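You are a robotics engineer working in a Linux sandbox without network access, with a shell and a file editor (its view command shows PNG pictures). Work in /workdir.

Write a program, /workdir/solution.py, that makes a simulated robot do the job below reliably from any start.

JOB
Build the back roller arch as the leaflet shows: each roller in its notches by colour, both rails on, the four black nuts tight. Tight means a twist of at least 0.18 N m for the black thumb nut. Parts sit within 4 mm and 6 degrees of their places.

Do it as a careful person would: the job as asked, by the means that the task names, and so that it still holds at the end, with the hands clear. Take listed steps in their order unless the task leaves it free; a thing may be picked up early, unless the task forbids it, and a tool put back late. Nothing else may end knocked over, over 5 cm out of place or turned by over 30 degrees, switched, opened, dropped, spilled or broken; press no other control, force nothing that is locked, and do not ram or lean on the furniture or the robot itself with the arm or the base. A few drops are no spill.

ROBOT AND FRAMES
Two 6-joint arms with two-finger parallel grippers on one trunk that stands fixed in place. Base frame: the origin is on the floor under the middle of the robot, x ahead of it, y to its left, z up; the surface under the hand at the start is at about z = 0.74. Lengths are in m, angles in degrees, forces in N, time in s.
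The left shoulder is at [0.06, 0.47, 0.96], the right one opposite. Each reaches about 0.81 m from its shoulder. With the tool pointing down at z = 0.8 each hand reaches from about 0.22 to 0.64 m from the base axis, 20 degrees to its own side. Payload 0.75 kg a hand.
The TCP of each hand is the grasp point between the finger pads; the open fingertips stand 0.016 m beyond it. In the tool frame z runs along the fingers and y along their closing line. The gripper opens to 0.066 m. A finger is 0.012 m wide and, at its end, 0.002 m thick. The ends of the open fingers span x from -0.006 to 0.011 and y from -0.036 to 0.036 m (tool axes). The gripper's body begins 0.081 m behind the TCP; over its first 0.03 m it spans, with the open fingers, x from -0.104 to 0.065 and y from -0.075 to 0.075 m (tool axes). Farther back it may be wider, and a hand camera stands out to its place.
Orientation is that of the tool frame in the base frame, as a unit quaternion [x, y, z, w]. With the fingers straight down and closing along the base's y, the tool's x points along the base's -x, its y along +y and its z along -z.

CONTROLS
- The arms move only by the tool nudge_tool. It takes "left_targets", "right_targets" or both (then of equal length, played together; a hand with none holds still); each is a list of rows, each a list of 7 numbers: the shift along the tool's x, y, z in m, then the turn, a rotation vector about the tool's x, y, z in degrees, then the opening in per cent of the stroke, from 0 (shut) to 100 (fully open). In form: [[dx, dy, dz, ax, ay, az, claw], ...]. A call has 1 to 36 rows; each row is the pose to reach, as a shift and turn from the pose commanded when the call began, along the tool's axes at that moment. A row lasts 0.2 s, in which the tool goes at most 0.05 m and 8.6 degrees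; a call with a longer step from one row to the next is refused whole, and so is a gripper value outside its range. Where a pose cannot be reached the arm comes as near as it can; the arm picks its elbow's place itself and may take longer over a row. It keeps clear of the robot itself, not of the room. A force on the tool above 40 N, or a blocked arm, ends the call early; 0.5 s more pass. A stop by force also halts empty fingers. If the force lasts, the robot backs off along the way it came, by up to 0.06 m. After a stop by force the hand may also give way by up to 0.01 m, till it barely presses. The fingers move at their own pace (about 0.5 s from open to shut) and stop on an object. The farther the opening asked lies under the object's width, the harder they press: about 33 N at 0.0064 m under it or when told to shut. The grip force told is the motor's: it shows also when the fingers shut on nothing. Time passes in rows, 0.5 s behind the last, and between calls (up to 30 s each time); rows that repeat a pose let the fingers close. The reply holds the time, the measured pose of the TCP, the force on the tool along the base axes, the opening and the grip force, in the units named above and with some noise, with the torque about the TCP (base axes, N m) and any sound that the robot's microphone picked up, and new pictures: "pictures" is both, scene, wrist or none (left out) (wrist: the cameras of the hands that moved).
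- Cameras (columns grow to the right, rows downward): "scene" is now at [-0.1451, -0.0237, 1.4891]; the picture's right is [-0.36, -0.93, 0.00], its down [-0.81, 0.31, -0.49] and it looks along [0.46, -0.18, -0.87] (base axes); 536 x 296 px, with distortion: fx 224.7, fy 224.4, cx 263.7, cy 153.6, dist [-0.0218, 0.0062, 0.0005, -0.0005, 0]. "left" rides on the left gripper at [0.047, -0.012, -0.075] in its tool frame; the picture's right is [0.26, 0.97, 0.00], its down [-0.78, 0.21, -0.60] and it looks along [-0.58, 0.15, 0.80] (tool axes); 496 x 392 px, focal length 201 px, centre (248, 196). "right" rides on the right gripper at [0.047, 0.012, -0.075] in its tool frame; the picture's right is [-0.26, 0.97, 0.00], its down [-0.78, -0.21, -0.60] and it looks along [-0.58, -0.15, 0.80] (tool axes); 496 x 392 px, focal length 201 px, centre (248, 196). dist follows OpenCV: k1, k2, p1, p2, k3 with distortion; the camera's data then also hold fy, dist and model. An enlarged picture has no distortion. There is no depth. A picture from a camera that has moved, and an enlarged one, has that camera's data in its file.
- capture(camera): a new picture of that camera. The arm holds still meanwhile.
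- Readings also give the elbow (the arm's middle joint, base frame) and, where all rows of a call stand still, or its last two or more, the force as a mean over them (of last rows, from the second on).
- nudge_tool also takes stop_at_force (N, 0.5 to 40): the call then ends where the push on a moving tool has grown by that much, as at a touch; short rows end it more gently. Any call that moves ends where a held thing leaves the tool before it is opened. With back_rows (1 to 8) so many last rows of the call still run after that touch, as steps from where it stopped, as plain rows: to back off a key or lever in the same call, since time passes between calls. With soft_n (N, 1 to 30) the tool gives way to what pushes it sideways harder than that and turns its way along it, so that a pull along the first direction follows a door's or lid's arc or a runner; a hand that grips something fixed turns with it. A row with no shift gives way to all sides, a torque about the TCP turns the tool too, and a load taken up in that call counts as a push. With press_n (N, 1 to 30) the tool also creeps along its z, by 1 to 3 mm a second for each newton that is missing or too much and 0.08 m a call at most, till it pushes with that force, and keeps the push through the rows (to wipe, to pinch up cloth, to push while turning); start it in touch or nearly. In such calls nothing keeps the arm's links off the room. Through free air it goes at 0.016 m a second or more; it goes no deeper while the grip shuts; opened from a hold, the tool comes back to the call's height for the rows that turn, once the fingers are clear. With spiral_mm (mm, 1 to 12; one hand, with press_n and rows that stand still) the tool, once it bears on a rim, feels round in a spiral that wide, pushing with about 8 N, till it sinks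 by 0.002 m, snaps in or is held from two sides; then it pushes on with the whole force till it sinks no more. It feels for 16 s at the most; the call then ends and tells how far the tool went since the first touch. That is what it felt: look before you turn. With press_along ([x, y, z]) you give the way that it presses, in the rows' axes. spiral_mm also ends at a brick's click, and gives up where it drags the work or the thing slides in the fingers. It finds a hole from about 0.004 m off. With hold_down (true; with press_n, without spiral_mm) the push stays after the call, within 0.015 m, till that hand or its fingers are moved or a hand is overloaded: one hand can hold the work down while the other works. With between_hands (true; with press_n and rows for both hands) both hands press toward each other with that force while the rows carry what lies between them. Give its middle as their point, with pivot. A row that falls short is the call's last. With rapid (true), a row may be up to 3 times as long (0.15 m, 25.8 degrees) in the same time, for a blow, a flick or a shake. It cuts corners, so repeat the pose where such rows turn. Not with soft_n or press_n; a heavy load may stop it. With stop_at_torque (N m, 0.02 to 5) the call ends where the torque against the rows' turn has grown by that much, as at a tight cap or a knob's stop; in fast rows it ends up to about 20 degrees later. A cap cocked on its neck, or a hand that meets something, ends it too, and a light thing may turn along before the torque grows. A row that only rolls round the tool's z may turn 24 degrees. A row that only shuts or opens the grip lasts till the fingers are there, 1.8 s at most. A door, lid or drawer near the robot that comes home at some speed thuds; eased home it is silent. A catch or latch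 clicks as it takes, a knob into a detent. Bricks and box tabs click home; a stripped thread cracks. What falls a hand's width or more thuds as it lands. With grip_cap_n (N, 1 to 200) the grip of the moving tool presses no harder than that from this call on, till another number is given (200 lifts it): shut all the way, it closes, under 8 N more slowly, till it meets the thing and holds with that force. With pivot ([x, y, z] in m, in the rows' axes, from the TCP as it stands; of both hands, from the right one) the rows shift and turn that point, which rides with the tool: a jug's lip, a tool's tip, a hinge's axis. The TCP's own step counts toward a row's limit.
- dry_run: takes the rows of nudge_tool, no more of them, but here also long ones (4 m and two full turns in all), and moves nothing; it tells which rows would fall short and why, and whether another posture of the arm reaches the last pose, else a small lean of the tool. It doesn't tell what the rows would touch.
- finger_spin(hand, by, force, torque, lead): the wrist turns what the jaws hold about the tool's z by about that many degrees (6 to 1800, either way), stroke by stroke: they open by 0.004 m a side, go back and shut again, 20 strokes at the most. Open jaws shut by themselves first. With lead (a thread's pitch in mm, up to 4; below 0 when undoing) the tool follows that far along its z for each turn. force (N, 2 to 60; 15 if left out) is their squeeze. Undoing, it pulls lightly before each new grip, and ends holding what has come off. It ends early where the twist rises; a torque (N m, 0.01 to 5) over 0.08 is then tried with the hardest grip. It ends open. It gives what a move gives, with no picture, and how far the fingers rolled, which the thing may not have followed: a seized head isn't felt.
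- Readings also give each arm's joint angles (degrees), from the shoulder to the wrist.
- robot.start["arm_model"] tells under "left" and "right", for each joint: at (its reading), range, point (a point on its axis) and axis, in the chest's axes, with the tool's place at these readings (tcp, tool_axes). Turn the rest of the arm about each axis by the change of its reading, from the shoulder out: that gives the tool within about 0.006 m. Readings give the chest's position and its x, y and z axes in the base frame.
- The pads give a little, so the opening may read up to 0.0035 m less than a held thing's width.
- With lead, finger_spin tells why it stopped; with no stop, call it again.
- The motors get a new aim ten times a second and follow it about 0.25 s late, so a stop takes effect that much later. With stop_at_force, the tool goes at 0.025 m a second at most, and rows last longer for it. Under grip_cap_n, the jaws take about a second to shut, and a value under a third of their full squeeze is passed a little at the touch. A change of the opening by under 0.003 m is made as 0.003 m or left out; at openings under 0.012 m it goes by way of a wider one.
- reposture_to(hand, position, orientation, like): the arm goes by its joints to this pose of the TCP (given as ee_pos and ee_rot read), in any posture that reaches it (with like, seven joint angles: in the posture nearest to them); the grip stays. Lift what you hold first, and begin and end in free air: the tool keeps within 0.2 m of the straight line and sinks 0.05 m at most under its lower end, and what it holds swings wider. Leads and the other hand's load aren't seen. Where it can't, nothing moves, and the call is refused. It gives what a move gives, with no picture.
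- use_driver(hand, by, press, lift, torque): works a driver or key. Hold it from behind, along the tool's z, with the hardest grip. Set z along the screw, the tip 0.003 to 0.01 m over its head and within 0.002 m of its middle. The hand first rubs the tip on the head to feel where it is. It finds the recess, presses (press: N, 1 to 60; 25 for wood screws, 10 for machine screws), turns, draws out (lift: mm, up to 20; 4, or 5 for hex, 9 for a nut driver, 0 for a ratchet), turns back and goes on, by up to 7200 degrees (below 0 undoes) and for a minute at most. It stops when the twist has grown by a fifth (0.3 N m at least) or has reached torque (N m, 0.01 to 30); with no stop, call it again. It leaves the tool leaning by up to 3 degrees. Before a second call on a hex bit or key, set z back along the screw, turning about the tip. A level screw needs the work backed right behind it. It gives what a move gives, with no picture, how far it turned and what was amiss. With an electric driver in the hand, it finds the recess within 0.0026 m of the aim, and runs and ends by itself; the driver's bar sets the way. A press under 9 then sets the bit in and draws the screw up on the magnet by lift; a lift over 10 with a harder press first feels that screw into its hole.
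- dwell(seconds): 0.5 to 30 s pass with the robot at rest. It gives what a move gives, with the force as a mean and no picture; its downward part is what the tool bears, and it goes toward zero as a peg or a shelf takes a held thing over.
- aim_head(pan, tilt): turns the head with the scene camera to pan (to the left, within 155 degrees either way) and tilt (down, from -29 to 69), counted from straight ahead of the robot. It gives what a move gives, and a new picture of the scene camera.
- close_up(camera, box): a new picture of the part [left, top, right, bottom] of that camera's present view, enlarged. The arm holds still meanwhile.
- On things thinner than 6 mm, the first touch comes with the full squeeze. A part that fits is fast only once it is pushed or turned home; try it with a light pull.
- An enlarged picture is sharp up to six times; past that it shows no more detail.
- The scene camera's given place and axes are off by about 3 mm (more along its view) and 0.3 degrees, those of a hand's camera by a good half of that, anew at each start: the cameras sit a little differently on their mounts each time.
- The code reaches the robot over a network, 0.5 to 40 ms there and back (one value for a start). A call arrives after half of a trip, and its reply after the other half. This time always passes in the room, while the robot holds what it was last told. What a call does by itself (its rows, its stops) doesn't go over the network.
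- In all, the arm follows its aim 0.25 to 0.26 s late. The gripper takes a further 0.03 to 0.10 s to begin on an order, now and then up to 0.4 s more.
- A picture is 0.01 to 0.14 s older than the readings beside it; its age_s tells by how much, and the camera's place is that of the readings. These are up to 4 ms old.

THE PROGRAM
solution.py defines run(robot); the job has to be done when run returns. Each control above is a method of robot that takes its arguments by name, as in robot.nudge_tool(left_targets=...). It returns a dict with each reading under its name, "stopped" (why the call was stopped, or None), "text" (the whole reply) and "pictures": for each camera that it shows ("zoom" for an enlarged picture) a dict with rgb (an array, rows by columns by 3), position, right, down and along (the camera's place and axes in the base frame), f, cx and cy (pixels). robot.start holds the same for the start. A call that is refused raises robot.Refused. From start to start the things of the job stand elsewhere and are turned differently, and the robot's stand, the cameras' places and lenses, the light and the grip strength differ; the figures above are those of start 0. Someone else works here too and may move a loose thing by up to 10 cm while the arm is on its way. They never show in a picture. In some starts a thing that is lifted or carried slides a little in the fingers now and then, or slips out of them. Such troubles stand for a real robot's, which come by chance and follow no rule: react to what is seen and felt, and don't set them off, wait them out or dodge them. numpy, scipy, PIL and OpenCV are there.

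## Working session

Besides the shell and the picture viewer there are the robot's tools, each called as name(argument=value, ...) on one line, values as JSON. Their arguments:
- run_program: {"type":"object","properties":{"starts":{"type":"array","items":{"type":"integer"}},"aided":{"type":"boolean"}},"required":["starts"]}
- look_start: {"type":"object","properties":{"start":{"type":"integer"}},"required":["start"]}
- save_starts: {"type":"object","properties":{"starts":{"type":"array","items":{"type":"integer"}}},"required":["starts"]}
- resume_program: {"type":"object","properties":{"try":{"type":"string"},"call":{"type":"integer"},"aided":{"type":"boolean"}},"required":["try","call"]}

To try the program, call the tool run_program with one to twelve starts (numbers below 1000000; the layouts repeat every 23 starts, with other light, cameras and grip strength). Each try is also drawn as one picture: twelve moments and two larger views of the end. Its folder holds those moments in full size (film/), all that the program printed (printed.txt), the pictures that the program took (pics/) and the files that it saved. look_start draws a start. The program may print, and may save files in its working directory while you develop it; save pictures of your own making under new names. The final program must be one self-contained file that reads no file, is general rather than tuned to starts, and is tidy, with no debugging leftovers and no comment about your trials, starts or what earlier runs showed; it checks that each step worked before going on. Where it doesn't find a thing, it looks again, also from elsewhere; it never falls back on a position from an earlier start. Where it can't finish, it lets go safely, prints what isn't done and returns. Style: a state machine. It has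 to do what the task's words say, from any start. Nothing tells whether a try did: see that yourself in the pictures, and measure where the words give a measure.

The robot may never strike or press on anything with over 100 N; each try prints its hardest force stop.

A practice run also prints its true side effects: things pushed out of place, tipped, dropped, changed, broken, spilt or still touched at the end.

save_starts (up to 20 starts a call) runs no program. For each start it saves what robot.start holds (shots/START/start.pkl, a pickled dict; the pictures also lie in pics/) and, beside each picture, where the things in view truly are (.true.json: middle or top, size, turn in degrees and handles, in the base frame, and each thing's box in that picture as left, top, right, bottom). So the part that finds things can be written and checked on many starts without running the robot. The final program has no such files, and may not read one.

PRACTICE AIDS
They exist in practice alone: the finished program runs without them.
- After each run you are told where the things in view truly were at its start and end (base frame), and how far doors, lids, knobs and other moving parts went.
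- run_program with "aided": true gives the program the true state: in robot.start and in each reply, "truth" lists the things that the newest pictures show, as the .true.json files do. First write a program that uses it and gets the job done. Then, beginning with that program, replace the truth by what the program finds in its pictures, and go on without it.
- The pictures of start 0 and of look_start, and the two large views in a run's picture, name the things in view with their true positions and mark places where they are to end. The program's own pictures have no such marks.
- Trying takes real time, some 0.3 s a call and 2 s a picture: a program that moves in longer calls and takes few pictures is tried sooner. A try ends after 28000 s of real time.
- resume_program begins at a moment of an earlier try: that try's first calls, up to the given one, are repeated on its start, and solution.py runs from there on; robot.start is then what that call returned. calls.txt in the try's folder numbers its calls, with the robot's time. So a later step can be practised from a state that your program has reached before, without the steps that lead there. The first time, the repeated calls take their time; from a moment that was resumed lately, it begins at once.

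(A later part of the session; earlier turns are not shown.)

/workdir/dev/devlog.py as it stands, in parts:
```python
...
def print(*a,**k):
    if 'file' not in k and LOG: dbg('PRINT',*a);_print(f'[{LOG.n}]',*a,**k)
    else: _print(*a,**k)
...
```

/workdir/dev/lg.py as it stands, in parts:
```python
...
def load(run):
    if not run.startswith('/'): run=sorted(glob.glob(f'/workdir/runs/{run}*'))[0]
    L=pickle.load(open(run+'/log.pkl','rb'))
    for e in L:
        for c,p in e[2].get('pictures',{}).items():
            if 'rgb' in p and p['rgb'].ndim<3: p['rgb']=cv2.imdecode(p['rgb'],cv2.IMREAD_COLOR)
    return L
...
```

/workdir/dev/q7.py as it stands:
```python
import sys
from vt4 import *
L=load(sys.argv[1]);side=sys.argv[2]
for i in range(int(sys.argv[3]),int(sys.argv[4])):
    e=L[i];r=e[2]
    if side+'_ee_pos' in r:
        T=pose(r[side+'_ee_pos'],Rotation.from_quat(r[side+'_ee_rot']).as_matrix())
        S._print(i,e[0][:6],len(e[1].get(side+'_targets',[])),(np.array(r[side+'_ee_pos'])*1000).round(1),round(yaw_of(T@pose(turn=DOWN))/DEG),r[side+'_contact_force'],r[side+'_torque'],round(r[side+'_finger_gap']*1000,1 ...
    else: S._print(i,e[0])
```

```bash
cd /workdir/dev; cat p7_skills.py
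```

```text
# ---------------------------------------------------------------- handling

PITCHES = np.arange(0, 41, 5) * DEG
SPINS = [pose(turn=(0, 0, turn)) for turn in np.arange(0, 360, 15) * DEG]

# The tool's pose in a part's axes, a cost, the part's width there, and the openings to come and to leave with.
Grip = namedtuple("Grip", "tool cost width opening release")
# An arm and a grip, with the tool's poses in the axes of the part as it lies and of the seat.
Way = namedtuple("Way", "cost arm grip part taking seat placing")


def effort(arm, *tools):
    """What it costs an arm to work at these poses."""
    return 4 * arm.strain(*tools, *(raised(tool, 0.05) for tool in tools))


def against(miss):
    """The sideways shift with which to press a part on again after it has missed its seat by so much."""
    return np.clip(-0.7 * miss, -2 * MM, 2 * MM) * (1, 1, 0)


def aligned(tool, held, place, axis):
    """The pose next to this one at which the held part has its origin and one axis as the place has them."""
    has, wanted = (tool @ held.mean)[:3, axis], place[:3, axis]
    tool = pose(turn=np.cross(has, wanted) * np.sign(has @ wanted)) @ tool
    return shifted(tool, place[:3, 3] - (tool @ held.mean)[:3, 3])


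class Skill:
    """What the steps share: choosing a way, picking a part up, following it in the fingers and letting it go."""
    GRIPS, GUISES = [], []  # the guises are the turns after which the part looks the same
    DETOUR, DEAREST = 6, 25

    def __init__(self, bench):
        self.bench, self.frame = bench, bench.frame
        self.way = self.arm = self.grip = self.part = self.seat = self.taken_at = None

    @property
    def place(self):
        return self.frame.pose @ self.seat.place

    def handling(self, arm, grip, place, opening, *ignored):
        """The cost of the easiest way to hold a part at this place, and the tool's pose in the place's axes."""
        options = []
        for guise in self.GUISES:
            tool = place @ guise @ grip.tool
            lean, aside = np.pi - tilt_of(tool), wrap(yaw_of(tool @ pose(turn=DOWN)) - arm.bearing(place[:3, 3]))
            if lean < 60 * DEG:
                options.append((effort(arm, tool) + 1.5 * lean + 0.3 * aside ** 2, guise @ grip.tool))
        best = np.inf, None
        for cost, tool in sorted(options, key=lambda option: option[0]):
            if cost < best[0]:
                best = min(best, (cost + self.bench.clash(place @ tool, opening, *ignored), tool), key=lambda way: way[0])
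        return best

    def placing(self, arm, grip, seat):
        return self.handling(arm, grip, self.frame.pose @ seat.place, grip.release)

    def ways(self, parts, seats):
        """All ways that cost little more than the seat would from the best place to take the part."""
        ways, floors, failures = [], {}, self.bench.failures
        for arm, grip in itertools.product(self.bench.arms.values(), self.GRIPS):
            takings = [self.handling(arm, grip, part.pose, grip.opening, part) for part in parts]
            for seat in seats:
                cost, placing = self.placing(arm, grip, seat)
                cost += grip.cost + seat.cost + failures[seat.name, arm, id(grip)]
                floors[seat] = min(floors.get(seat, np.inf), cost)
                ways += [Way(cost + more + failures[part, arm, id(grip)] + 4 * apart(part.pose, self.frame.pose @ seat.place),
                             arm, grip, part, taking, seat, placing) for part, (more, taking) in zip(parts, takings)]
        return [way for way in ways if way.cost < floors[way.seat] + self.DETOUR + 10 * way.part.relays]

    def plan(self, parts, seats):
        """Pairs the parts with the seats and gives the way for the easiest pair."""
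        best = {}
        for way in sorted(self.ways(parts, seats), key=lambda way: way.cost):
            if way.cost < self.DEAREST:
                best.setdefault((parts.index(way.part), seats.index(way.seat)), way)
        costs = np.full((len(parts), len(seats)), 100.0)
        for pair, way in best.items():
            costs[pair] = way.cost
        paired = [best[pair] for pair in zip(*linear_sum_assignment(costs)) if pair in best]
        for part in parts:
            part.awkward = not paired
        self.way = way = cheapest(paired, "next place")
        self.arm, self.grip, self.part, self.seat = way.arm, way.grip, way.part, way.seat
        return way

    def sight(self):
        """Makes sure that the part still lies where the hand is heading."""
        if not self.bench.track(self.bench.look(self.arm), self.part, STILL, NUDGED[self.part.shape]) > GONE:
            self.lose("is not where it was")

    def grasp(self, taking):
        """Shuts the fingers on the part with the tool at this pose in the part's axes."""
        arm, part = self.arm, self.part
        self.bench.park(self.bench.other(arm))
        arm.claw, near = self.grip.opening, backed(taking, 0.035)
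        arm.travel(raised(part.pose @ near, 0.05))
        self.sight()
        arm.go(part.pose @ near)
        self.sight()
        arm.settle(part.pose @ near, 1 * MM)
        arm.go(part.pose @ taking)
        self.bench.track(self.bench.look(arm), part, STILL, NUDGED[part.shape])
        arm.settle(part.pose @ taking, 1.5 * MM, 3)
        arm.set_claw(0, 4)
        self.check_grip()

    def pick(self, taking):
        arm, part = self.arm, self.part
        self.grasp(taking)
        self.taken_at, pads = arm.pose, arm.pose @ PINCH
        between = inv(pads) @ part.pose
        between[1, 3] -= (between @ taking @ PINCH)[1, 3]
        part.put(pads @ between, spread((2, 0.25, 2), (1.5, 3, 1.5), inv(between)), arm)

    def holds(self):
        least, most = self.grip.width
        return least < self.arm.gap < most

    def check_grip(self):
        if not self.holds():
            self.lose("is not between the fingers")

    def lose(self, how):
        self.part.lose()
        raise Trouble(f"the {self.part.name} {how}")

    def follow_held(self, views):
        """Follows the part as it may have slid between the pads."""
        self.check_grip()
        pads = inv(self.part.mean) @ PINCH
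        slides = [spread((s, 0.05 * s, s), (0.3 * s, s, 0.3 * s), pads) for s in (0.2, 2.5, 8)]
        if self.bench.track(views, self.part, *slides) < SURE:
            raise Trouble(f"the {self.part.name} has swung round in the fingers")

    def watch(self):
        self.follow_held(self.bench.look(self.arm))

    def lift(self, height):
        self.arm.go(raised(self.arm.pose, height))
        self.watch()

    def carry(self, *stops):
        """Takes the held part by these poses to the last one, no higher than the things on the way need."""
        arm, shape = self.arm, self.part.shape
        load = np.vstack([apply(self.part.mean, np.vstack([shape.corners, shape.spots])), fingers(OPEN / 2).probes[::7]])
        for z in np.arange(max(arm.pose[2, 3], stops[-1][2, 3]), CLEAR_Z + 0.05, 0.01).tolist() + [CLEAR_Z + 0.05]:
            way = [arm.above(tool, z) for tool in (arm.pose, *stops)]
            tools = [blend(a, b, share) for a, b in zip(way, way[1:]) for share in np.linspace(0, 1, 25)]
            if self.bench.clearance(np.vstack([apply(tool, load) for tool in tools]), self.part) > 0.014:
                break
        arm.go_by(way + [stops[-1]], 0.02)
        self.watch()

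    def let_go(self):
        self.arm.go(self.arm.pose)
        self.arm.set_claw(self.grip.release, 3)
        self.taken_at = None
        self.frame.loosen(spread((0.6, 0.6, 0), (0, 0, 0.2)))

    def withdraw(self):
        back = backed(self.arm.pose, 0.03)
        self.arm.go_by([back, raised(back, 0.02)], 0.009)

    def leave_seated(self):
        self.part.put(self.place, IN_SEAT[self.part.shape], self.frame)
        self.seat.part, self.seat.done = self.part, True

    def abandon(self):
        """Notes that this way has failed, and puts what is still in the hand back where it was taken."""
        if self.way:
            self.bench.failures.update((what, self.arm, id(self.grip)) for what in (self.part, self.seat.name))
        back, self.taken_at = self.taken_at, None
        if back is not None and self.part.parent is self.arm and self.holds():
            self.arm.travel(raised(back, 0.03), 0.02)
            self.arm.go(back, 0.005)


class FrameShift(Skill):
    """Slides the empty frame by its near wall to where both arms reach its studs well."""

    def best_place(self):
        bench, now = self.bench, self.frame.pose
        rest = grid((-32, 0, 32), (-62, 62), [0]) * MM
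        things = [(apply(part.pose, rest if part.shape is ROLLER else part.shape.spots),
                   0.007 if part.shape is ROLLER else 0.026) for part in bench.parts[1:] if part.found]
        points = np.concatenate([some[:, 0] + 1j * some[:, 1] for some, _ in things])
        firsts = np.cumsum([0] + [len(some) for some, _ in things[:-1]])
        steps = grid(np.arange(-0.14, 0.001, 0.004), np.arange(-0.06, 0.061, 0.006), np.arange(-22, 23, 2) * DEG)

        def placed(share):
            moved = steps * share + (now[0, 3], now[1, 3], yaw_of(now))
            return moved[:, :1] + 1j * moved[:, 1:2], np.exp(1j * moved[:, 2:])

        def clearance(middle, way):
            local = (points - middle) / way
            return np.minimum.reduceat(np.hypot(np.maximum(np.abs(local.real) - FRAME.LENGTH * MM, 0),
                                                np.maximum(np.abs(local.imag) - FRAME.OUTER * MM, 0)), firsts, axis=1)

        least = np.minimum([margin for _, margin in things], clearance(*placed(0))[0] - 0.002)
        free = np.all([(clearance(*placed(share)) >= least).all(1) for share in (0.25, 0.5, 0.75, 1)], axis=0)
        middle, way = placed(1)
        far_studs = middle + way * (np.array([1, -1]) * FRAME.STUD[0] - 1j * FRAME.STUD[1]) * MM
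        reaches = np.abs(far_studs - [complex(*shoulder(side)[:2]) for side in SIDES])
        moves = np.linalg.norm(steps * (1, 1, 0.18), axis=1)
        costs = np.maximum(reaches, 0.57).max(1) + 0.3 * reaches.mean(1) + 0.1 * moves + 0.1 * np.abs(way.real[:, 0])
        best = np.argmin(np.where(free, costs, np.inf))
        if costs[best] < costs[np.argmin(moves)] - 0.008:
            return flat(middle[best, 0].real, middle[best, 0].imag, np.angle(way[best, 0]))
        return None

    def work(self):
        goal, self.part = self.best_place(), self.frame
        if goal is None:
            return
        options = []
        for arm, u, pitch in itertools.product(self.bench.arms.values(), (0, 48, 96), PITCHES):
            point = np.array([u * SIDES[arm.side], FRAME.STUD[1], FRAME.FLAT + arc(u) - 8]) * MM
            tool = tool_pose(point, np.pi * (arm.side == "left"), pitch)
            options.append((effort(arm, self.frame.pose @ tool, goal @ tool) + 2 * pitch + u / 96, arm, tool))
        cost, self.arm, tool = cheapest(options, "frame")
        self.grip = Grip(tool, cost, (0.0127, 0.0187), 0.034, 0.024)
        self.pick(tool)
        try:
            self.arm.go(goal @ inv(self.frame.mean), 0.008)
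            self.follow_held([self.bench.hand_view(self.arm)])
            self.arm.go(goal @ inv(self.frame.mean), 0.004)
            self.let_go()
        finally:
            now = self.frame.pose
            self.frame.put(flat(now[0, 3], now[1, 3], yaw_of(now)), ON_TABLE[FRAME])
        self.withdraw()
        self.sight()


class EndDraw(Skill):
    """Draws an end of the loaded frame nearer by its near stud, for the work at its far stud."""
    GRIPS = [Grip(tool_pose((0, 0, 0), 0, pitch), 0, (0.0015, 0.009), 0.02, 0.02) for pitch in PITCHES]
    GUISES = SPINS
    EASY_REACH = 0.59
    LIMIT = 0.042  # from the stud to where the rollers lay; the empty rest has then given way by 0.016

    def stud(self, arm, v):
        return pose(np.array([SIDES[arm.side] * FRAME.STUD[0], v * FRAME.STUD[1], FRAME.STUD_TOP - 6]) * MM)

    def wanted(self, arm):
        """How far this arm's end is to come."""
        far, near = (self.frame.pose @ self.stud(arm, v) for v in (-1, 1))
        excess = np.linalg.norm((far[:3, 3] - shoulder(arm.side))[:2]) - self.EASY_REACH
        homes = sorted((part.home for part in self.bench.rollers), key=lambda home: apart(home, near))
        room = near[0, 3] - np.median([home[0, 3] for home in homes[:3]]) - self.LIMIT
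        return min(1.3 * excess, room, 0.06)

    def work(self):
        self.arm = arm = max(self.bench.arms.values(), key=self.wanted)
        stud, self.part = self.stud(arm, 1), self.frame
        _, tool, self.grip = cheapest([(*self.handling(arm, grip, self.frame.pose @ stud, grip.opening), grip)
                                       for grip in self.GRIPS], "near stud")
        self.grasp(stud @ tool)
        start, other_end = arm.pose, apply(self.frame.pose, (-stud[0, 3], 0, 0))
        arm.go(shifted(start, self.wanted(arm) * self.frame.pose[:3, 1]), 0.003)
        self.let_go()
        way = (arm.pose - start)[:3, 3] @ self.frame.pose[:3, 1]
        self.frame.mean = turned(self.frame.pose, other_end, way / (2 * stud[0, 3]))
        self.frame.loosen(NUDGED[FRAME])
        self.withdraw()
        self.sight()


class RollerFit(Skill):
    """Carries a roller by its waist, or else by a ball, and lowers its axle into a pair of notches."""
    GRIPS = [Grip(backed(tool_pose((0, 0, 0), np.pi / 2, pitch), -0.004), abs(pitch - 5 * DEG), (0.018, 0.032),
                  0.040, 0.037) for pitch in PITCHES[:4]]
    GRIPS += [Grip(tool_pose((0, -ROLLER.BALL_AT * MM, 0), np.pi / 2, pitch), 4, (0.038, 0.046), 0.053, 0.048)
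              for pitch in PITCHES[1::2]]
    GUISES = [end @ pose(turn=(0, roll, 0)) for end in (pose(), HALF_TURN) for roll in np.arange(-42, 43, 7) * DEG]

    def over_seat(self, height):
        return raised(aligned(self.place @ self.way.placing, self.part, self.place, 1), height)

    def reconsider(self):
        """Chooses the hand's lean at the seat anew for the way the roller has come to sit in the fingers."""
        tool = self.grip.tool @ inv(self.place @ self.way.placing) @ self.over_seat(0)
        _, placing = cheapest([self.placing(self.arm, self.grip._replace(tool=tool), self.seat)], self.seat.name)
        self.way = self.way._replace(placing=placing)

    def axle_misses(self):
        """How far the axle is from its seat in each notch (frame axes)."""
        now = inv(self.place) @ self.part.pose
        ends = np.outer((1, -1), (0, FRAME.STUD[1] * MM, 0))
        return apply(now, ends * np.sign(now[1, 1])) - ends

    def in_notches(self, aside, along, above):
        misses = self.axle_misses()
        return (np.abs(misses[:, :2]) < (aside, along)).all() and (misses[:, 2] < above).all()

    def lower(self):
        """Gives whether the axle went down into both notches."""
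        for _ in range(3):
            self.arm.go(self.over_seat(0.019), 0.008)
            self.arm.settle(self.over_seat(0.019), 1 * MM)
            self.watch()
            if np.abs(self.axle_misses()[:, :2]).max() < 1.8 * MM:
                break
        self.seat.tried, aside = True, np.zeros(3)
        for height in (0.005, 0.006, 0.008):
            self.arm.go(shifted(self.over_seat(0.001), aside), 0.005)
            self.watch()
            if self.in_notches(0.003, 0.004, height):
                return True
            aside = against((self.part.pose - self.place)[:3, 3])
        return False

    def work(self, seats):
        self.pick(self.plan(self.bench.spares(seats[0]), seats).taking)
        self.lift(0.05)
        self.reconsider()
        self.carry(self.over_seat(0.045))
        if not any(self.lower() for _ in range(3)):
            raise Trouble(f"the {self.part.name} does not go into its notches")
        self.let_go()
        self.part.put(self.place, IN_SEAT[ROLLER])
        self.withdraw()
        views = self.bench.look(self.arm)
        self.part.put(self.place, IN_SEAT[ROLLER], self.frame)
        quality = self.bench.track(views, self.part, STILL, spread(7, (7, 0, 7)))
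        if not quality > SURE or not self.in_notches(0.0045, 0.0065, 0.008):
            self.lose("is not in its notches")
        self.leave_seated()


class RailFit(Skill):
    """Holds a rail near one end and threads it on two studs, far end first, while the other hand watches."""
    GRIPS = [Grip(tool_pose(np.array([146, 0, arc(146) + 5.5]) * MM, np.pi, pitch), 2 * abs(pitch - 25 * DEG),
                  (0.012, 0.018), 0.036, 0.022) for pitch in PITCHES[1:7]]
    GUISES = [pose(), HALF_TURN]
    STUD = (FRAME.STUD_TOP - FRAME.FLAT) * MM

    @staticmethod
    def end_for(arm):
        """The turn that points a seat's x toward the end that this arm holds."""
        return HALF_TURN if arm.side == "right" else pose()

    def placing(self, arm, grip, seat):
        tool = self.end_for(arm) @ grip.tool
        return 3 * effort(arm, self.frame.pose @ seat.place @ tool), tool

    def lengthwise(self):
        return self.place @ self.end_for(self.arm)

    def over_seat(self, far, near):
        """The tool's pose with the rail's two holes so high above their seats."""
        slope = np.arcsin((far - near) / (2 * RAIL.HOLE * MM))
        return self.lengthwise() @ pose((0, 0, (far + near) / 2), (0, slope, 0)) @ inv(self.part.mean)

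    def hole_misses(self):
        """How far the far and the near hole are from their seats."""
        holes = np.outer((-1, 1), (RAIL.HOLE * MM, 0, 0))
        return apply(inv(self.lengthwise()) @ self.part.pose, holes) - holes

    def far_stud(self):
        return apply(self.lengthwise(), (-RAIL.HOLE * MM, 0, self.STUD))

    def swing_round(self, target):
        """Turns the rail where it is clear of the leaflet, then carries it to the target."""
        start = self.arm.pose
        nearer = min((start, target), key=lambda tool: tool[0, 3])[:3, 3] - (0.015, 0, 0)
        self.carry(pose(nearer, start[:3, :3]), pose(nearer, target[:3, :3]), target)

    def bring_watcher(self):
        self.watcher, options = self.bench.other(self.arm), []
        for aside, pitch in itertools.product(np.arange(-60, 61, 15) * DEG, PITCHES[5:]):
            tool = backed(tool_pose(self.far_stud(), yaw_of(self.lengthwise()) + aside, pitch), 0.085)
            options.append((effort(self.watcher, tool) + abs(aside) + 2 * abs(pitch - 30 * DEG), tool))
        self.watcher.claw = OPEN
        self.watcher.travel(cheapest(options, "far stud")[1])

    def watch_both(self, close=False):
        views = self.bench.look(self.arm, self.watcher)
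        self.follow_held(views + ([self.bench.hand_view(self.watcher, self.far_stud())] if close else []))

    def line_up(self, hole, far, near):
        """Hovers till that hole is over its stud."""
        for _ in range(5):
            self.arm.go(self.over_seat(far, near), 0.004)
            self.watch_both(close=hole == 0)
            if np.linalg.norm(self.hole_misses()[hole, :2]) < 1 * MM:
                break

    def press_on(self, hole, far, near):
        """Lowers the rail, slides it on the stud's end if need be, and gives whether that hole went over the stud."""
        aside = np.zeros(3)
        for _ in range(3):
            self.arm.go(shifted(self.over_seat(far, near), aside), 0.004)
            self.watch_both()
            miss = self.hole_misses()[hole]
            if miss[2] < self.STUD - 3 * MM:
                return np.linalg.norm(miss[:2]) < 2.5 * MM
            aside = against(self.lengthwise()[:3, :3] @ miss)
        return False

    def thread(self):
        """Gives whether both holes went over their studs."""
        self.arm.go(self.over_seat(0.029, 0.034), 0.005)
        self.watch_both()
        self.line_up(0, 0.024, 0.030)
        self.seat.tried = True
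        if not self.press_on(0, 0.012, 0.026):
            return False
        for _ in range(3):
            self.line_up(1, 0.009, 0.024)
            if self.press_on(1, 0.006, 0.011):
                return self.press_on(0, 0.002, 0.003)
        return False

    def work(self, seats):
        way = self.plan(self.bench.spares(seats[0]), seats)
        self.part.put(self.part.pose @ way.taking @ inv(way.grip.tool), ON_TABLE[RAIL])
        self.pick(way.grip.tool)
        self.lift(0.03)
        self.swing_round(self.over_seat(0.05, 0.055))
        self.bring_watcher()
        self.watch_both(close=True)
        if not any(self.thread() for _ in range(5)):
            raise Trouble("the rail does not go over the studs")
        self.let_go()
        self.part.put(self.place, IN_SEAT[RAIL])
        self.withdraw()
        views = self.bench.look(self.arm, self.watcher)
        self.part.put(self.place, IN_SEAT[RAIL], self.frame)
        if not self.bench.track(views, self.part, STILL) > SURE:
            self.lose("does not lie on its wall")
        self.leave_seated()


class NutFit(Skill):
    """Sets a nut on a stud, runs it down stroke by stroke and tightens it."""
    GRIPS = [Grip(tool_pose((0, 0, 0.011), 0, pitch), 0, (0.0215, 0.0275), 0.042, 0.034) for pitch in PITCHES]
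    GUISES = SPINS
    STUD = (FRAME.STUD_TOP - FRAME.FLAT - RAIL.THICK) * MM
    LEAD, TIGHT = 1 * MM, 0.28
    bias = np.zeros(3)  # how far off the stud the hand turns, against the frame's creeping

    def knob_grip(self, place, heading, pitch):
        """Holds the knob so high that the open fingertips pass over the rail's rise."""
        return tool_pose(apply(place, (0, 0, 0.0118 + 0.003 * np.sin(pitch))), heading, pitch)

    def headings(self, arm, place, pitch):
        """The range of headings through which an arm can turn a nut at this place, from the highest down."""
        middle = arm.bearing(place[:3, 3])

        def fine(turn):
            tool = self.knob_grip(place, middle + turn, pitch)
            return arm.strain(tool) < 0.33 and self.bench.clearance(apply(tool, GRIPPER_BODY)) > 5 * MM

        ends = [list(itertools.takewhile(fine, way * np.arange(0, 111, 5) * DEG)) for way in (1, -1)]
        return (middle + ends[0][-1], ends[0][-1] - ends[1][-1]) if ends[0] else (middle, 0)

    def best_stroke(self, arm, place):
        """The pitch, first heading and span of the best stroke."""
        strokes = [(pitch, *self.headings(arm, place, pitch)) for pitch in PITCHES]
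        return max(strokes, key=lambda stroke: min(stroke[2], 130 * DEG) - 2.5 * stroke[0] - 9 * (stroke[2] == 0))

    def placing(self, arm, grip, seat):
        place, pitch = self.frame.pose @ seat.place, PITCHES[[other is grip for other in self.GRIPS]][0]
        first, span = self.headings(arm, place, pitch)
        span = min(span, 120 * DEG)
        first = min(first, arm.bearing(place[:3, 3]) + span / 2)
        return 2 / span + pitch if span else np.inf, (inv(place) @ self.knob_grip(place, first, pitch), span)

    def over_stud(self, height):
        return raised(aligned(self.place @ self.first_grip, self.part, self.place, 2), self.STUD + height)

    def miss(self):
        return (inv(self.place) @ self.part.pose)[:3, 3]

    def lower(self):
        """Gives whether the nut went over the stud's end."""
        for _ in range(4):
            self.arm.go(self.over_stud(0.003), 0.004)
            self.arm.settle(self.over_stud(0.003), 0.5 * MM, 5)
            self.watch()
            if np.linalg.norm(self.miss()[:2]) < 0.9 * MM:
                break
        self.seat.tried, aside = True, np.zeros(3)
        for _ in range(3):
            self.arm.go(shifted(self.over_stud(-0.006), aside), 0.002)
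            self.arm.go(self.arm.pose, press=3)
            self.watch()
            if self.miss()[2] < self.STUD - 4.8 * MM:
                return np.linalg.norm(self.miss()[:2]) < 2.5 * MM
            aside = against((self.part.pose - self.place)[:3, 3])
        return False

    def start(self, seats):
        way = self.plan(self.bench.spares(seats[0]), seats)
        self.first_grip, span = way.placing
        self.pick(way.taking)
        self.lift(0.03)
        self.follow_held([self.bench.hand_view(self.arm, apply(self.part.pose, (0, 0, 0.01)))])
        self.carry(self.over_stud(0.02))
        self.arm.go(self.over_stud(0.009))
        self.watch()
        if not any(self.lower() for _ in range(5)):
            raise Trouble("the nut does not go onto the stud")
        grip, height = self.over_stud(self.miss()[2] - self.STUD), self.miss()[2]
        self.part.put(raised(self.place, height), spread((0.2, 0.2, 1), 0.3), self.frame)
        self.seat.part = self.part
        self.stroke(grip, span)
        self.let_go()

    def screwed(self, grip, turn):
        return turned(grip, self.place[:3, 3] + self.bias, -turn)

    def stroke(self, grip, span):
        """Turns the nut clockwise from this grip. Gives whether the twist rose on the way."""
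        rate = (4 if span < 121 * DEG else 7.3) * DEG
        tools = [self.screwed(grip, span * share) for share in eased(span / rate)]
        tools = itertools.takewhile(lambda tool: np.isfinite(self.arm.strain(tool)), tools)
        path = [self.arm.reach(tool) for tool in tools] or [self.arm.q]
        try:
            self.arm.follow(path, press=1, stop_at_torque=0.15)
        except Stopped as stop:
            if "torque" not in str(stop):
                raise
            return True
        finally:
            done = abs(wrap(yaw_of(self.arm.pose @ inv(grip)) + span / 2) - span / 2)
            self.part.mean = raised(self.part.mean, -min(self.LEAD * done / (2 * np.pi), max(self.miss()[2], 0)))
        return False

    def regrip(self, heading, pitch, anchor):
        """Brings the open fingers round the nut to a new heading and shuts them. Gives the tool's pose."""
        arm = self.arm
        grip = self.knob_grip(self.part.pose, heading, pitch)
        if apart(arm.pose, grip) < 0.03:
            middle = arm.bearing(self.place[:3, 3])
            now = middle + wrap(yaw_of(arm.pose @ pose(turn=DOWN)) - middle)
            lean = np.arccos(np.clip(-(arm.pose @ PINCH)[2, 2], -1, 1))
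            shares = eased(np.hypot(heading - now, 2 * (pitch - lean)) / (7.5 * DEG))
            arm.follow([arm.reach(self.knob_grip(self.part.pose, now + (heading - now) * share,
                                                 lean + (pitch - lean) * share)) for share in shares])
        else:
            self.bench.park(self.bench.other(arm))
            arm.claw = self.grip.release
            arm.travel(raised(grip, 0.03))
            self.bench.look(arm)
            arm.go(self.knob_grip(self.part.pose, heading, pitch))
        self.part.put(raised(self.place, max(self.miss()[2], 0)), spread((0.2, 0.2, 0.5), 0.3), self.frame)
        self.bench.look(arm)
        self.bias = np.clip(0.3 * (anchor - self.place[:3, 3]), -1.5 * MM, 1.5 * MM) * (1, 1, 0)
        grip = shifted(self.knob_grip(self.part.pose, heading, pitch), self.bias)
        arm.settle(grip, 1 * MM, 4)
        if apart(arm.pose, grip) > 4.5 * MM:  # a fingertip stands on the knob
            arm.go_by([raised(grip, 0.012), grip], 0.004)
        arm.set_claw(0, 3)
        if not self.holds():
            self.seat.part = None
            self.lose("is not on its stud")
        return grip

    def twist(self):
        """The clockwise twist that the hand puts on the nut, by the torques about the upright and the tool's axis."""
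        return (self.arm.torque[2] - self.arm.torque @ self.arm.pose[:3, 2]) / 2

    def tighten(self, grip, span):
        """Turns on in small steps. Gives whether the twist came to that of a tight nut."""
        seen = []
        for turn in np.arange(5 * DEG, min(span, 105 * DEG), 3.5 * DEG):
            self.arm.go(self.screwed(grip, turn), 0.03, press=1)
            seen.append(self.twist())
            if len(seen) > 1 and np.mean(seen[-2:]) > self.TIGHT:
                break
        say('tighten', np.round(np.array(seen) * 100).astype(int))
        return max(np.convolve(seen, (0.5, 0.5))) > 0.8 * self.TIGHT

    def screw(self, seat):
        self.seat, self.part, self.grip = seat, seat.part, self.GRIPS[0]
        strokes = [(self.best_stroke(arm, self.place), arm) for arm in self.bench.arms.values()]
        (pitch, first, span), self.arm = max(strokes, key=lambda way: way[0][2] - way[0][0])
        say('stroke', self.arm.side, pitch / DEG, first / DEG, span / DEG)
        if span == 0:
            raise Trouble(f"no way to turn the {seat.name}")
        anchor, resists, tight = self.place[:3, 3], False, False
        middle = self.arm.bearing(anchor)
        for _ in range(int(10 * 2 * np.pi / min(span, 120 * DEG))):
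            used = min(span, (220 if self.miss()[2] > 1.6 * MM else 120) * DEG)
            grip = self.regrip(np.clip(middle + used / 2, first - span + used, first), pitch, anchor)
            if resists and self.miss()[2] < 1.5 * MM:
                tight, resists = self.tighten(grip, used), False
            else:
                resists = self.stroke(grip, used)
                if resists: say('resists', self.miss() * 1000)
            self.let_go()
            if tight:
                self.leave_seated()
                self.arm.go(raised(self.arm.pose, 0.03))
                return
        raise Trouble(f"the {seat.name} does not come tight")

    def work(self, seats):
        self.seat = next((seat for seat in seats if seat.part), None)
        if not self.seat:
            self.start(seats)
        self.screw(self.seat)
```

```bash
cd /workdir/dev; cat d.sh lg.py; ./d.sh 031_start73 236 290 200
```

```text
#!/bin/bash
# d.sh run from to
awk -v a=$2 -v b=$3 '{n=substr($1,2)+0; if(n>=a&&n<=b) print}' /workdir/runs/$1/dbg.txt | sed 's/  */ /g; s/Skill\.//; s/\[ /[/g' | cut -c1-${4:-190}
import pickle,cv2,numpy as np,glob
def load(run):
    if not run.startswith('/'): run=sorted(glob.glob(f'/workdir/runs/{run}*'))[0]
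    L=pickle.load(open(run+'/log.pkl','rb'))
    for e in L:
        for c,p in e[2].get('pictures',{}).items():
            if 'rgb' in p and p['rgb'].ndim<3: p['rgb']=cv2.imdecode(p['rgb'],cv2.IMREAD_COLOR)
    return L
def pic(L,i): return list(L[i][2]['pictures'].values())[0]
def mont(ims,cols,out='/workdir/v/a.png',sc=1,labels=None):
    o=[]
    for k,im in enumerate(ims):
        im=np.ascontiguousarray(im[...,::-1])
        if sc!=1: im=cv2.resize(im,None,fx=sc,fy=sc,interpolation=cv2.INTER_CUBIC if sc>1 else cv2.INTER_AREA)
        if labels is not None: cv2.putText(im,str(labels[k]),(3,14),cv2.FONT_HERSHEY_SIMPLEX,0.5,(0,255,255),1)
        o.append(im)
    h=max(i.shape[0] for i in o); w=max(i.shape[1] for i in o)
    rows=(len(o)+cols-1)//cols
    M=np.zeros((rows*h,cols*w,3),np.uint8)
    for k,i in enumerate(o): M[k//cols*h:k//cols*h+i.shape[0],k%cols*w:k%cols*w+i.shape[1]]=i
    cv2.imwrite(out,M)
def show(L,idx,cols=4,sc=1,out='/workdir/v/a.png'):
    mont([pic(L,i)['rgb'] for i in idx],cols,out,sc,idx)
def notes(run):
    if not run.startswith('/'): run=sorted(glob.glob(f'/workdir/runs/{run}*'))[0]
    return pickle.load(open(run+'/notes.pkl','rb'))
def over(run,idx=None,cols=4,sc=1,dots=True,out='/workdir/v/a.png',pr=False):
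    L=load(run);N=notes(run);ims=[]
    allp=[i for i,e in enumerate(L) if e[0] in('capture','close_up')]
    if idx is None: idx=allp
    elif isinstance(idx,tuple): idx=[i for i in allp if idx[0]<=i<=idx[1]]
    for i in idx:
        im=pic(L,i)['rgb'];im=cv2.resize(im,None,fx=sc,fy=sc,interpolation=cv2.INTER_CUBIC if sc>=1 else cv2.INTER_AREA);y=28
        for n in {(m[2],m[4]>0,round(float(m[5][:,0].mean())/60) if 'roller' in m[2] or 'nut' in m[2] else 0):m for m in N if m[0]=='fit' and m[1]==i}.values():
            if True:
                col=(0,255,0) if n[3]>.5 else (255,0,0)
                if pr: print(i,n[2],round(n[3],2),n[4],n[6].round(1),n[7].round(2))
                if dots:
                    for u in n[5]*sc-.5: cv2.circle(im,(int(u[0]*16),int(u[1]*16)),8,col,-1,cv2.LINE_AA,4)
                    cv2.putText(im,f'{n[2][:7]} {n[3]:.2f}',(3,y),cv2.FONT_HERSHEY_SIMPLEX,0.38,col,1);y+=12
        ims.append(im)
    mont(ims,cols,out,1,idx)
if __name__=='__main__':
    import sys;np.set_printoptions(suppress=True,linewidth=200)
    over(sys.argv[1],*[eval(a) for a in sys.argv[2:]])
[236 t465] sight beige roller [0.82 0.82]
[238 t469] sight beige roller [0.83 0.8 ]
[245 t480] pick beige roller left 19.10 [364.68 -86.22 769.51]
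[247 t483] follow_held [0.82 0.89] in hand [3.25 -0.13 -0.99] d [0.5 -2.9 -0.9 1.3 0.1 0.2] miss [-91.8 140.8 49.8 -91.2 140.8 51.6]
[248 t487] !! stopped 248 stopped in row 16 (left hand): the held thing left the tool; the commanded pose is now the measured one
[248 t487] PRINT Trouble: stopped in row 16 (left hand): the held thing left the tool; the commanded pose is now the measured one
[254 t500] finds 254 beige roller [(0.78, [497, 9, 779], 4), (0.64, [477, 9, 801], 86), (0.58, [336, -486, 801], 50), (0.53, [415, 15, 856], 61)]
[255 t500] finds 255 beige roller [(0.76, [491, 9, 786], 5), (0.6, [471, 9, 811], 83), (0.58, [466, 11, 788], 49), (0.54, [448, 11, 808], 48)]
[256 t500] finds 256 beige roller [(0.59, [470, 9, 809], 87), (0.58, [469, 9, 810], 86), (0.56, [444, 11, 812], 48), (0.55, [436, 11, 821], 49)]
[256 t500] Bench.look_from_head missing ['beige roller']
[259 t512] finds 259 beige roller [(0.92, [501, 12, 776], 4), (0.91, [500, 12, 776], 5), (0.9, [501, 12, 776], 5), (0.31, [490, 2, 760], 43)]
[262 t517] Bench.inspect beige roller [469.87 9.28 808.83] True [502. 13. 776. 4. 3. 84.] tilt 5
[262 t517] plan beige roller left cost 5.11 grip 3 lean 28 11 
[264 t527] sight beige roller [0.8 0.81]
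[266 t530] sight beige roller [0.84 0.78]
[269 t535] pick beige roller left 20.30 [503.89 9.81 772.96]
[271 t537] follow_held [0.85 0.84] in hand [1.52 0.03 -3.79] d [-0.3 0.4 -0.7 0.4 0.1 0.5] miss [0.]
[272 t540] !! stopped 272 stopped in row 8 (left hand): the force on the tool passed its limit at 40 N (the readings are from after the stop); the commanded pose is now the measured one
[272 t540] PRINT Trouble: stopped in row 8 (left hand): the force on the tool passed its limit at 40 N (the readings are from after the stop); the commanded pose is now the measured one
[274 t543] !! stopped 274 stopped in row 7 (left hand): the arm was blocked; the commanded pose is now the measured one
[274 t543] PRINT Trouble: stopped in row 7 (left hand): the arm was blocked; the commanded pose is now the measured one
[281 t556] finds 281 beige roller [(0.76, [459, 26, 783], 6), (0.75, [452, 26, 791], 8), (0.65, [399, 25, 826], 50), (0.62, [431, 25, 787], 52)]
[282 t556] finds 282 beige roller [(0.77, [452, 26, 792], 6), (0.77, [463, 26, 778], 2), (0.56, [438, 25, 807], 90), (0.56, [428, 26, 792], 51)]
[283 t556] finds 283 beige roller [(0.79, [459, 26, 783], 4), (0.55, [420, 25, 800], 51), (0.51, [425, 25, 796], 132), (0.47, [437, 26, 781], 51)]
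[283 t556] Bench.look_from_head missing ['beige roller']
[286 t570] finds 286 beige roller [(0.9, [466, 30, 776], 4), (0.89, [466, 30, 776], 4), (0.52, [457, 13, 767], 25), (0.51, [443, 43, 799], 59)]
[289 t575] Bench.inspect beige roller [459.12 26.03 783.25] True [467. 30. 775. -2. 5. -91.] tilt 5
[289 t575] plan beige roller right cost 12.26 grip 20 lean 37 41 
```

```bash
cd /workdir/dev; python3 lg.py 031_start73 "[264,268,271,282,286]" 3 0.8 False; python3 q7.py 031_start73 left 268 276
```

```text
268 capture
269 nudge_ 4 [513.2  18.  785.4] -1 [6.0, -4.7, -0.4] [0.0, 0.15, -0.06] 20.3 
270 nudge_ 9 [505.   20.9 788.5] -1 [9.8, -9.3, -11.1] [-0.12, 0.08, 0.07] 20.1 
271 capture
272 nudge_ 20 [491.7  27.3 791. ] 0 [-9.8, 8.5, 0.5] [0.03, -0.08, 0.27] 19.9 stopped in row 8 (left hand): the force on the too
273 repost 0 [491.8  27.3 791.1] 0 [-0.9, -0.1, -2.7] [-0.03, -0.15, 0.08] 19.9 
274 nudge_ 21 [479.7  35.  801.8] 1 [0.3, 0.2, -0.3] [0.1, 0.11, 0.0] 19.9 stopped in row 7 (left hand): the arm was blocked;
275 repost 0 [479.2  35.3 801.7] 1 [-2.7, 2.6, -1.5] [-0.01, -0.1, 0.04] 19.9 
```

View /workdir/v/a.png

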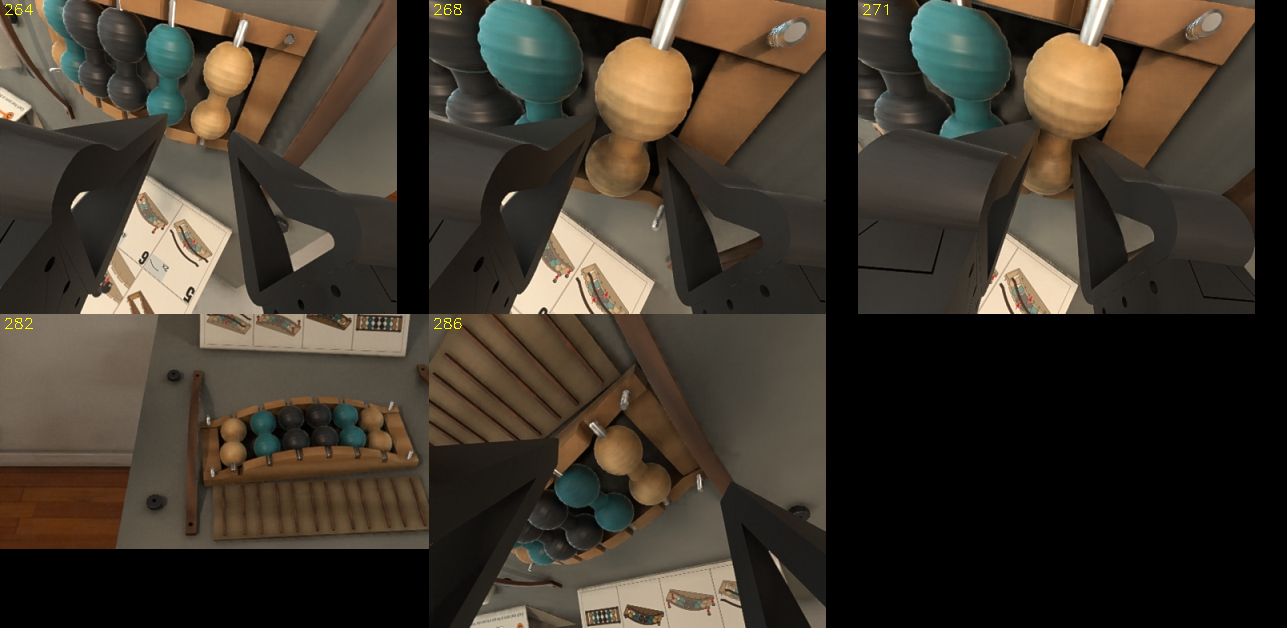

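```bash
cd /workdir/dev; ./d.sh 031_start73 289 345 170; python3 q7.py 031_start73 right 295 305; grep -n -A3 "^27[0-4] " /workdir/runs/031_start73/calls.txt | cut -c1-200 | head -20
```

```text
[289 t575] Bench.inspect beige roller [459.12 26.03 783.25] True [467. 30. 775. -2. 5. -91.] tilt 5
[289 t575] plan beige roller right cost 12.26 grip 20 lean 37 41 
[293 t593] sight beige roller [0.78 0.88]
[295 t596] sight beige roller [0.82 0.91]
[300 t604] pick beige roller right 42.40 [467.23 27.74 773.13]
[302 t606] follow_held [0.81 0.87] in hand [-17.72 -0.17 20.74] d [0. 0.5 -0.7 0. -0.1 0.1] miss [0.]
[304 t614] follow_held [nan 0.81] in hand [-17.92 -0.22 20.78] d [0. 0.2 0.1 0.1 -0.1 -0. ] miss [0.]
[306 t617] follow_held [0.73 0.86] in hand [-18.01 -0.2 20.61] d [-0. -0. 0.1 0.1 0. 0. ] miss [0.]
[310 t625] plan left beige roller right cost 10.22 grip 7 lean 33 38 
[312 t629] sight beige roller [0.83 0.89]
[314 t632] sight beige roller [0.76 0.93]
[321 t644] pick beige roller right 42.40 [362.64 -254.87 768.65]
[323 t647] follow_held [nan 0.85] in hand [-21.09 0.45 15.1 ] d [-0.3 0.5 -0.3 0.1 0. 0.5] miss [-259. 136.7 50. -264.7 136.8 50.1]
[325 t654] follow_held [0.77 0.89] in hand [-21.03 0.49 15.13] d [-0. -0. -0. 0. 0. 0.] miss [-0.1 -1.3 47.1 0.2 -1.3 47.1]
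[327 t657] follow_held [0.83 0.89] in hand [-20.98 0.5 15.11] d [-0. -0.1 -0. -0.1 0. -0. ] miss [-0.2 -0.2 19.6 -0.3 -0.2 19.1]
[329 t660] follow_held [0.79 0.87] in hand [-20.99 0.52 14.93] d [-0. -0.1 0.2 0.1 0. 0. ] miss [2.7 -1.3 8.7 2.9 -1.3 9.3]
[331 t662] follow_held [0.81 0.89] in hand [-20.93 0.54 14.87] d [-0. -0.1 0. -0.1 0. 0. ] miss [2.2 -0.8 7.1 3.3 -0.8 8. ]
[333 t664] follow_held [0.81 0.87] in hand [-20.82 0.55 14.95] d [0. -0. -0.1 -0.3 0. -0. ] miss [2.1 -0.8 7. 3.3 -0.8 8. ]
[339 t673] follow_held [0.8 0.91] in hand [-20.82 0.53 15.1 ] d [0. 0.1 -0.1 0. -0. -0. ] miss [0.8 -2.8 24.4 0.9 -2.8 25. ]
295 capture
296 nudge_ 6 [423.3  29.7 816.2] 1 [1.0, 2.2, -0.9] [0.03, 0.0, 0.06] 53.1 
297 nudge_ 6 [422.1  27.7 817.6] 2 [1.3, 4.1, -2.4] [0.0, 0.03, -0.05] 53.1 
298 nudge_ 9 [443.6  25.4 791.5] 2 [-2.4, -4.5, 0.3] [0.07, -0.07, 0.11] 53.1 
299 capture
300 nudge_ 4 [443.4  25.3 791.2] 2 [-0.7, -2.1, 0.1] [0.02, 0.04, 0.02] 42.4 
301 nudge_ 9 [443.1  27.9 829.2] 2 [-2.1, -4.7, -1.0] [0.09, -0.02, 0.12] 42.4 
302 capture
303 nudge_ 32 [ 347.1 -249.4  819.5] 4 [0.5, -0.2, -1.5] [-0.06, -0.01, -0.08] 42.4 
304 capture
270:270 537.4 s nudge_tool
271:271 537.4 s capture
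272:272 540.0 s nudge_tool
273:273 540.8 s reposture_to
274:274 542.6 s nudge_tool
275-275 543.3 s reposture_to
276-276 544.4 s nudge_tool
277-277 546.0 s nudge_tool
```

```bash
cd /workdir/dev; cat > q15.py <<'E'
import sys,lg,numpy as np
np.set_printoptions(suppress=True,linewidth=200,precision=2)
L=lg.load(sys.argv[1])
for i in range(int(sys.argv[3]),int(sys.argv[4])):
    e=L[i];s=sys.argv[2]
    if s+'_joint angles' in e[2]:
        rows=e[1].get(s+'_targets')
        print(i,e[0],np.array(rows[-1]) *[1e3,1e3,1e3,1,1,1,1] if rows else '',e[2][s+'_joint angles'],e[2][s+'_elbow'])
        if len(sys.argv)>5: print('   ',e[2]['text'][:400])
E
python3 q15.py 031_start73 left 265 276 t
```

```text
265 nudge_tool [ 0.05 22.22 46.28 -0.11 -0.1  -1.17 60.61] [36.9, 53.5, 0.0, 56.1, 28.9, 54.6, 21.6] [0.281, 0.304, 1.0901]
    t: 530.0
left_ee_pos: [0.509, 0.0349, 0.8167]
left_ee_rot: [0.012, 0.966, -0.258, 0.008]
left_contact_force: [6.3, -3.9, -1.7]
left_torque: [0.08, 0.09, -0.05]
left_finger_gap: 0.0399
left_finger_force: 0.1
left_joint angles: [36.9, 53.5, 0.0, 56.1, 28.9, 54.6, 21.6]
left_elbow: [0.281, 0.304, 1.0901]
right_ee_pos: [0.244, -0.4462, 1.062]
right_ee_rot: [-0.066, 0.997, -0.028, -0.01]
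right_contact_
267 nudge_tool [-2.1   2.1  35.63 -0.09 -0.74  0.08 60.61] [38.3, 59.3, 0.0, 50.9, 28.1, 52.6, 23.1] [0.286, 0.2908, 1.062]
    t: 532.9
left_ee_pos: [0.5128, 0.0178, 0.7854]
left_ee_rot: [0.01, 0.966, -0.257, 0.017]
left_contact_force: [3.2, -2.1, -1.1]
left_torque: [0.04, 0.04, -0.05]
left_finger_gap: 0.0399
left_finger_force: 0.0
left_joint angles: [38.3, 59.3, 0.0, 50.9, 28.1, 52.6, 23.1]
left_elbow: [0.286, 0.2908, 1.062]
right_ee_pos: [0.244, -0.4462, 1.062]
right_ee_rot: [-0.066, 0.997, -0.028, -0.01]
right_contact_
269 nudge_tool [0. 0. 0. 0. 0. 0. 0.] [38.2, 59.2, 0.0, 51.0, 28.3, 52.4, 22.7] [0.287, 0.2922, 1.0619]
    t: 535.0
left_ee_pos: [0.5132, 0.018, 0.7854]
left_ee_rot: [0.011, 0.966, -0.259, 0.018]
left_contact_force: [6.0, -4.7, -0.4]
left_mean force: [5.19, -3.68, 0.09]
left_torque: [0.0, 0.15, -0.06]
left_finger_gap: 0.0203
left_finger_force: 33.0
left_joint angles: [38.2, 59.2, 0.0, 51.0, 28.3, 52.4, 22.7]
left_elbow: [0.287, 0.2922, 1.0619]
right_ee_pos: [0.244, -0.4462, 1.062]
right_ee_rot: [-0.066
270 nudge_tool [ -3.08 -19.65 -32.04   0.48  -0.17   0.17   0.  ] [38.4, 58.8, 0.0, 50.7, 27.5, 55.7, 24.8] [0.2851, 0.2921, 1.0639]
    t: 537.4
left_ee_pos: [0.505, 0.0209, 0.7885]
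left_ee_rot: [0.006, 0.969, -0.246, -0.003]
left_contact_force: [9.8, -9.3, -11.1]
left_torque: [-0.12, 0.08, 0.07]
left_finger_gap: 0.0201
left_finger_force: 33.1
left_joint angles: [38.4, 58.8, 0.0, 50.7, 27.5, 55.7, 24.8]
left_elbow: [0.2851, 0.2921, 1.0639]
right_ee_pos: [0.244, -0.4462, 1.062]
right_ee_rot: [-0.066, 0.997, -0.028, -0.01]
right_con
272 nudge_tool [157.55   9.33   0.64 -30.35  -1.87  -2.6    0.  ] [39.0, 57.7, 0.0, 51.5, 25.1, 59.2, 28.9] [0.282, 0.2911, 1.07]
    t: 540.0
left_ee_pos: [0.4917, 0.0273, 0.791]
left_ee_rot: [-0.007, 0.976, -0.218, -0.028]
left_contact_force: [-9.8, 8.5, 0.5]
left_torque: [0.03, -0.08, 0.27]
left_finger_gap: 0.0199
left_finger_force: 33.2
left_joint angles: [39.0, 57.7, 0.0, 51.5, 25.1, 59.2, 28.9]
left_elbow: [0.282, 0.2911, 1.07]
right_ee_pos: [0.244, -0.4462, 1.062]
right_ee_rot: [-0.066, 0.997, -0.028, -0.01]
right_contact
273 reposture_to  [38.9, 57.7, 0.0, 51.4, 25.2, 59.4, 29.0] [0.282, 0.2911, 1.07]
    t: 540.8
left_ee_pos: [0.4918, 0.0273, 0.7911]
left_ee_rot: [-0.008, 0.975, -0.219, -0.029]
left_contact_force: [-0.9, -0.1, -2.7]
left_torque: [-0.03, -0.15, 0.08]
left_finger_gap: 0.0199
left_finger_force: 34.0
left_joint angles: [38.9, 57.7, 0.0, 51.4, 25.2, 59.4, 29.0]
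left_elbow: [0.282, 0.2911, 1.07]
right_ee_pos: [0.244, -0.4462, 1.062]
right_ee_rot: [-0.066, 0.997, -0.028, -0.01]
right_con
274 nudge_tool [-20.11 -19.62 -19.84   4.73  -4.59   3.51   0.  ] [39.1, 57.8, 0.0, 48.4, 23.3, 67.4, 33.9] [0.282, 0.29, 1.0691]
    t: 542.6
left_ee_pos: [0.4797, 0.035, 0.8018]
left_ee_rot: [-0.023, 0.98, -0.186, -0.069]
left_contact_force: [0.3, 0.2, -0.3]
left_torque: [0.1, 0.11, 0.0]
left_finger_gap: 0.0199
left_finger_force: 33.4
left_joint angles: [39.1, 57.8, 0.0, 48.4, 23.3, 67.4, 33.9]
left_elbow: [0.282, 0.29, 1.0691]
right_ee_pos: [0.244, -0.4462, 1.062]
right_ee_rot: [-0.066, 0.997, -0.028, -0.01]
right_contact_for
275 reposture_to  [39.1, 57.8, 0.0, 48.4, 23.3, 67.7, 33.8] [0.282, 0.29, 1.0691]
    t: 543.3
left_ee_pos: [0.4792, 0.0353, 0.8017]
left_ee_rot: [-0.022, 0.98, -0.185, -0.07]
left_contact_force: [-2.7, 2.6, -1.5]
left_torque: [-0.01, -0.1, 0.04]
left_finger_gap: 0.0199
left_finger_force: 33.0
left_joint angles: [39.1, 57.8, 0.0, 48.4, 23.3, 67.7, 33.8]
left_elbow: [0.282, 0.29, 1.0691]
right_ee_pos: [0.244, -0.4462, 1.062]
right_ee_rot: [-0.066, 0.997, -0.028, -0.01]
right_contact
```

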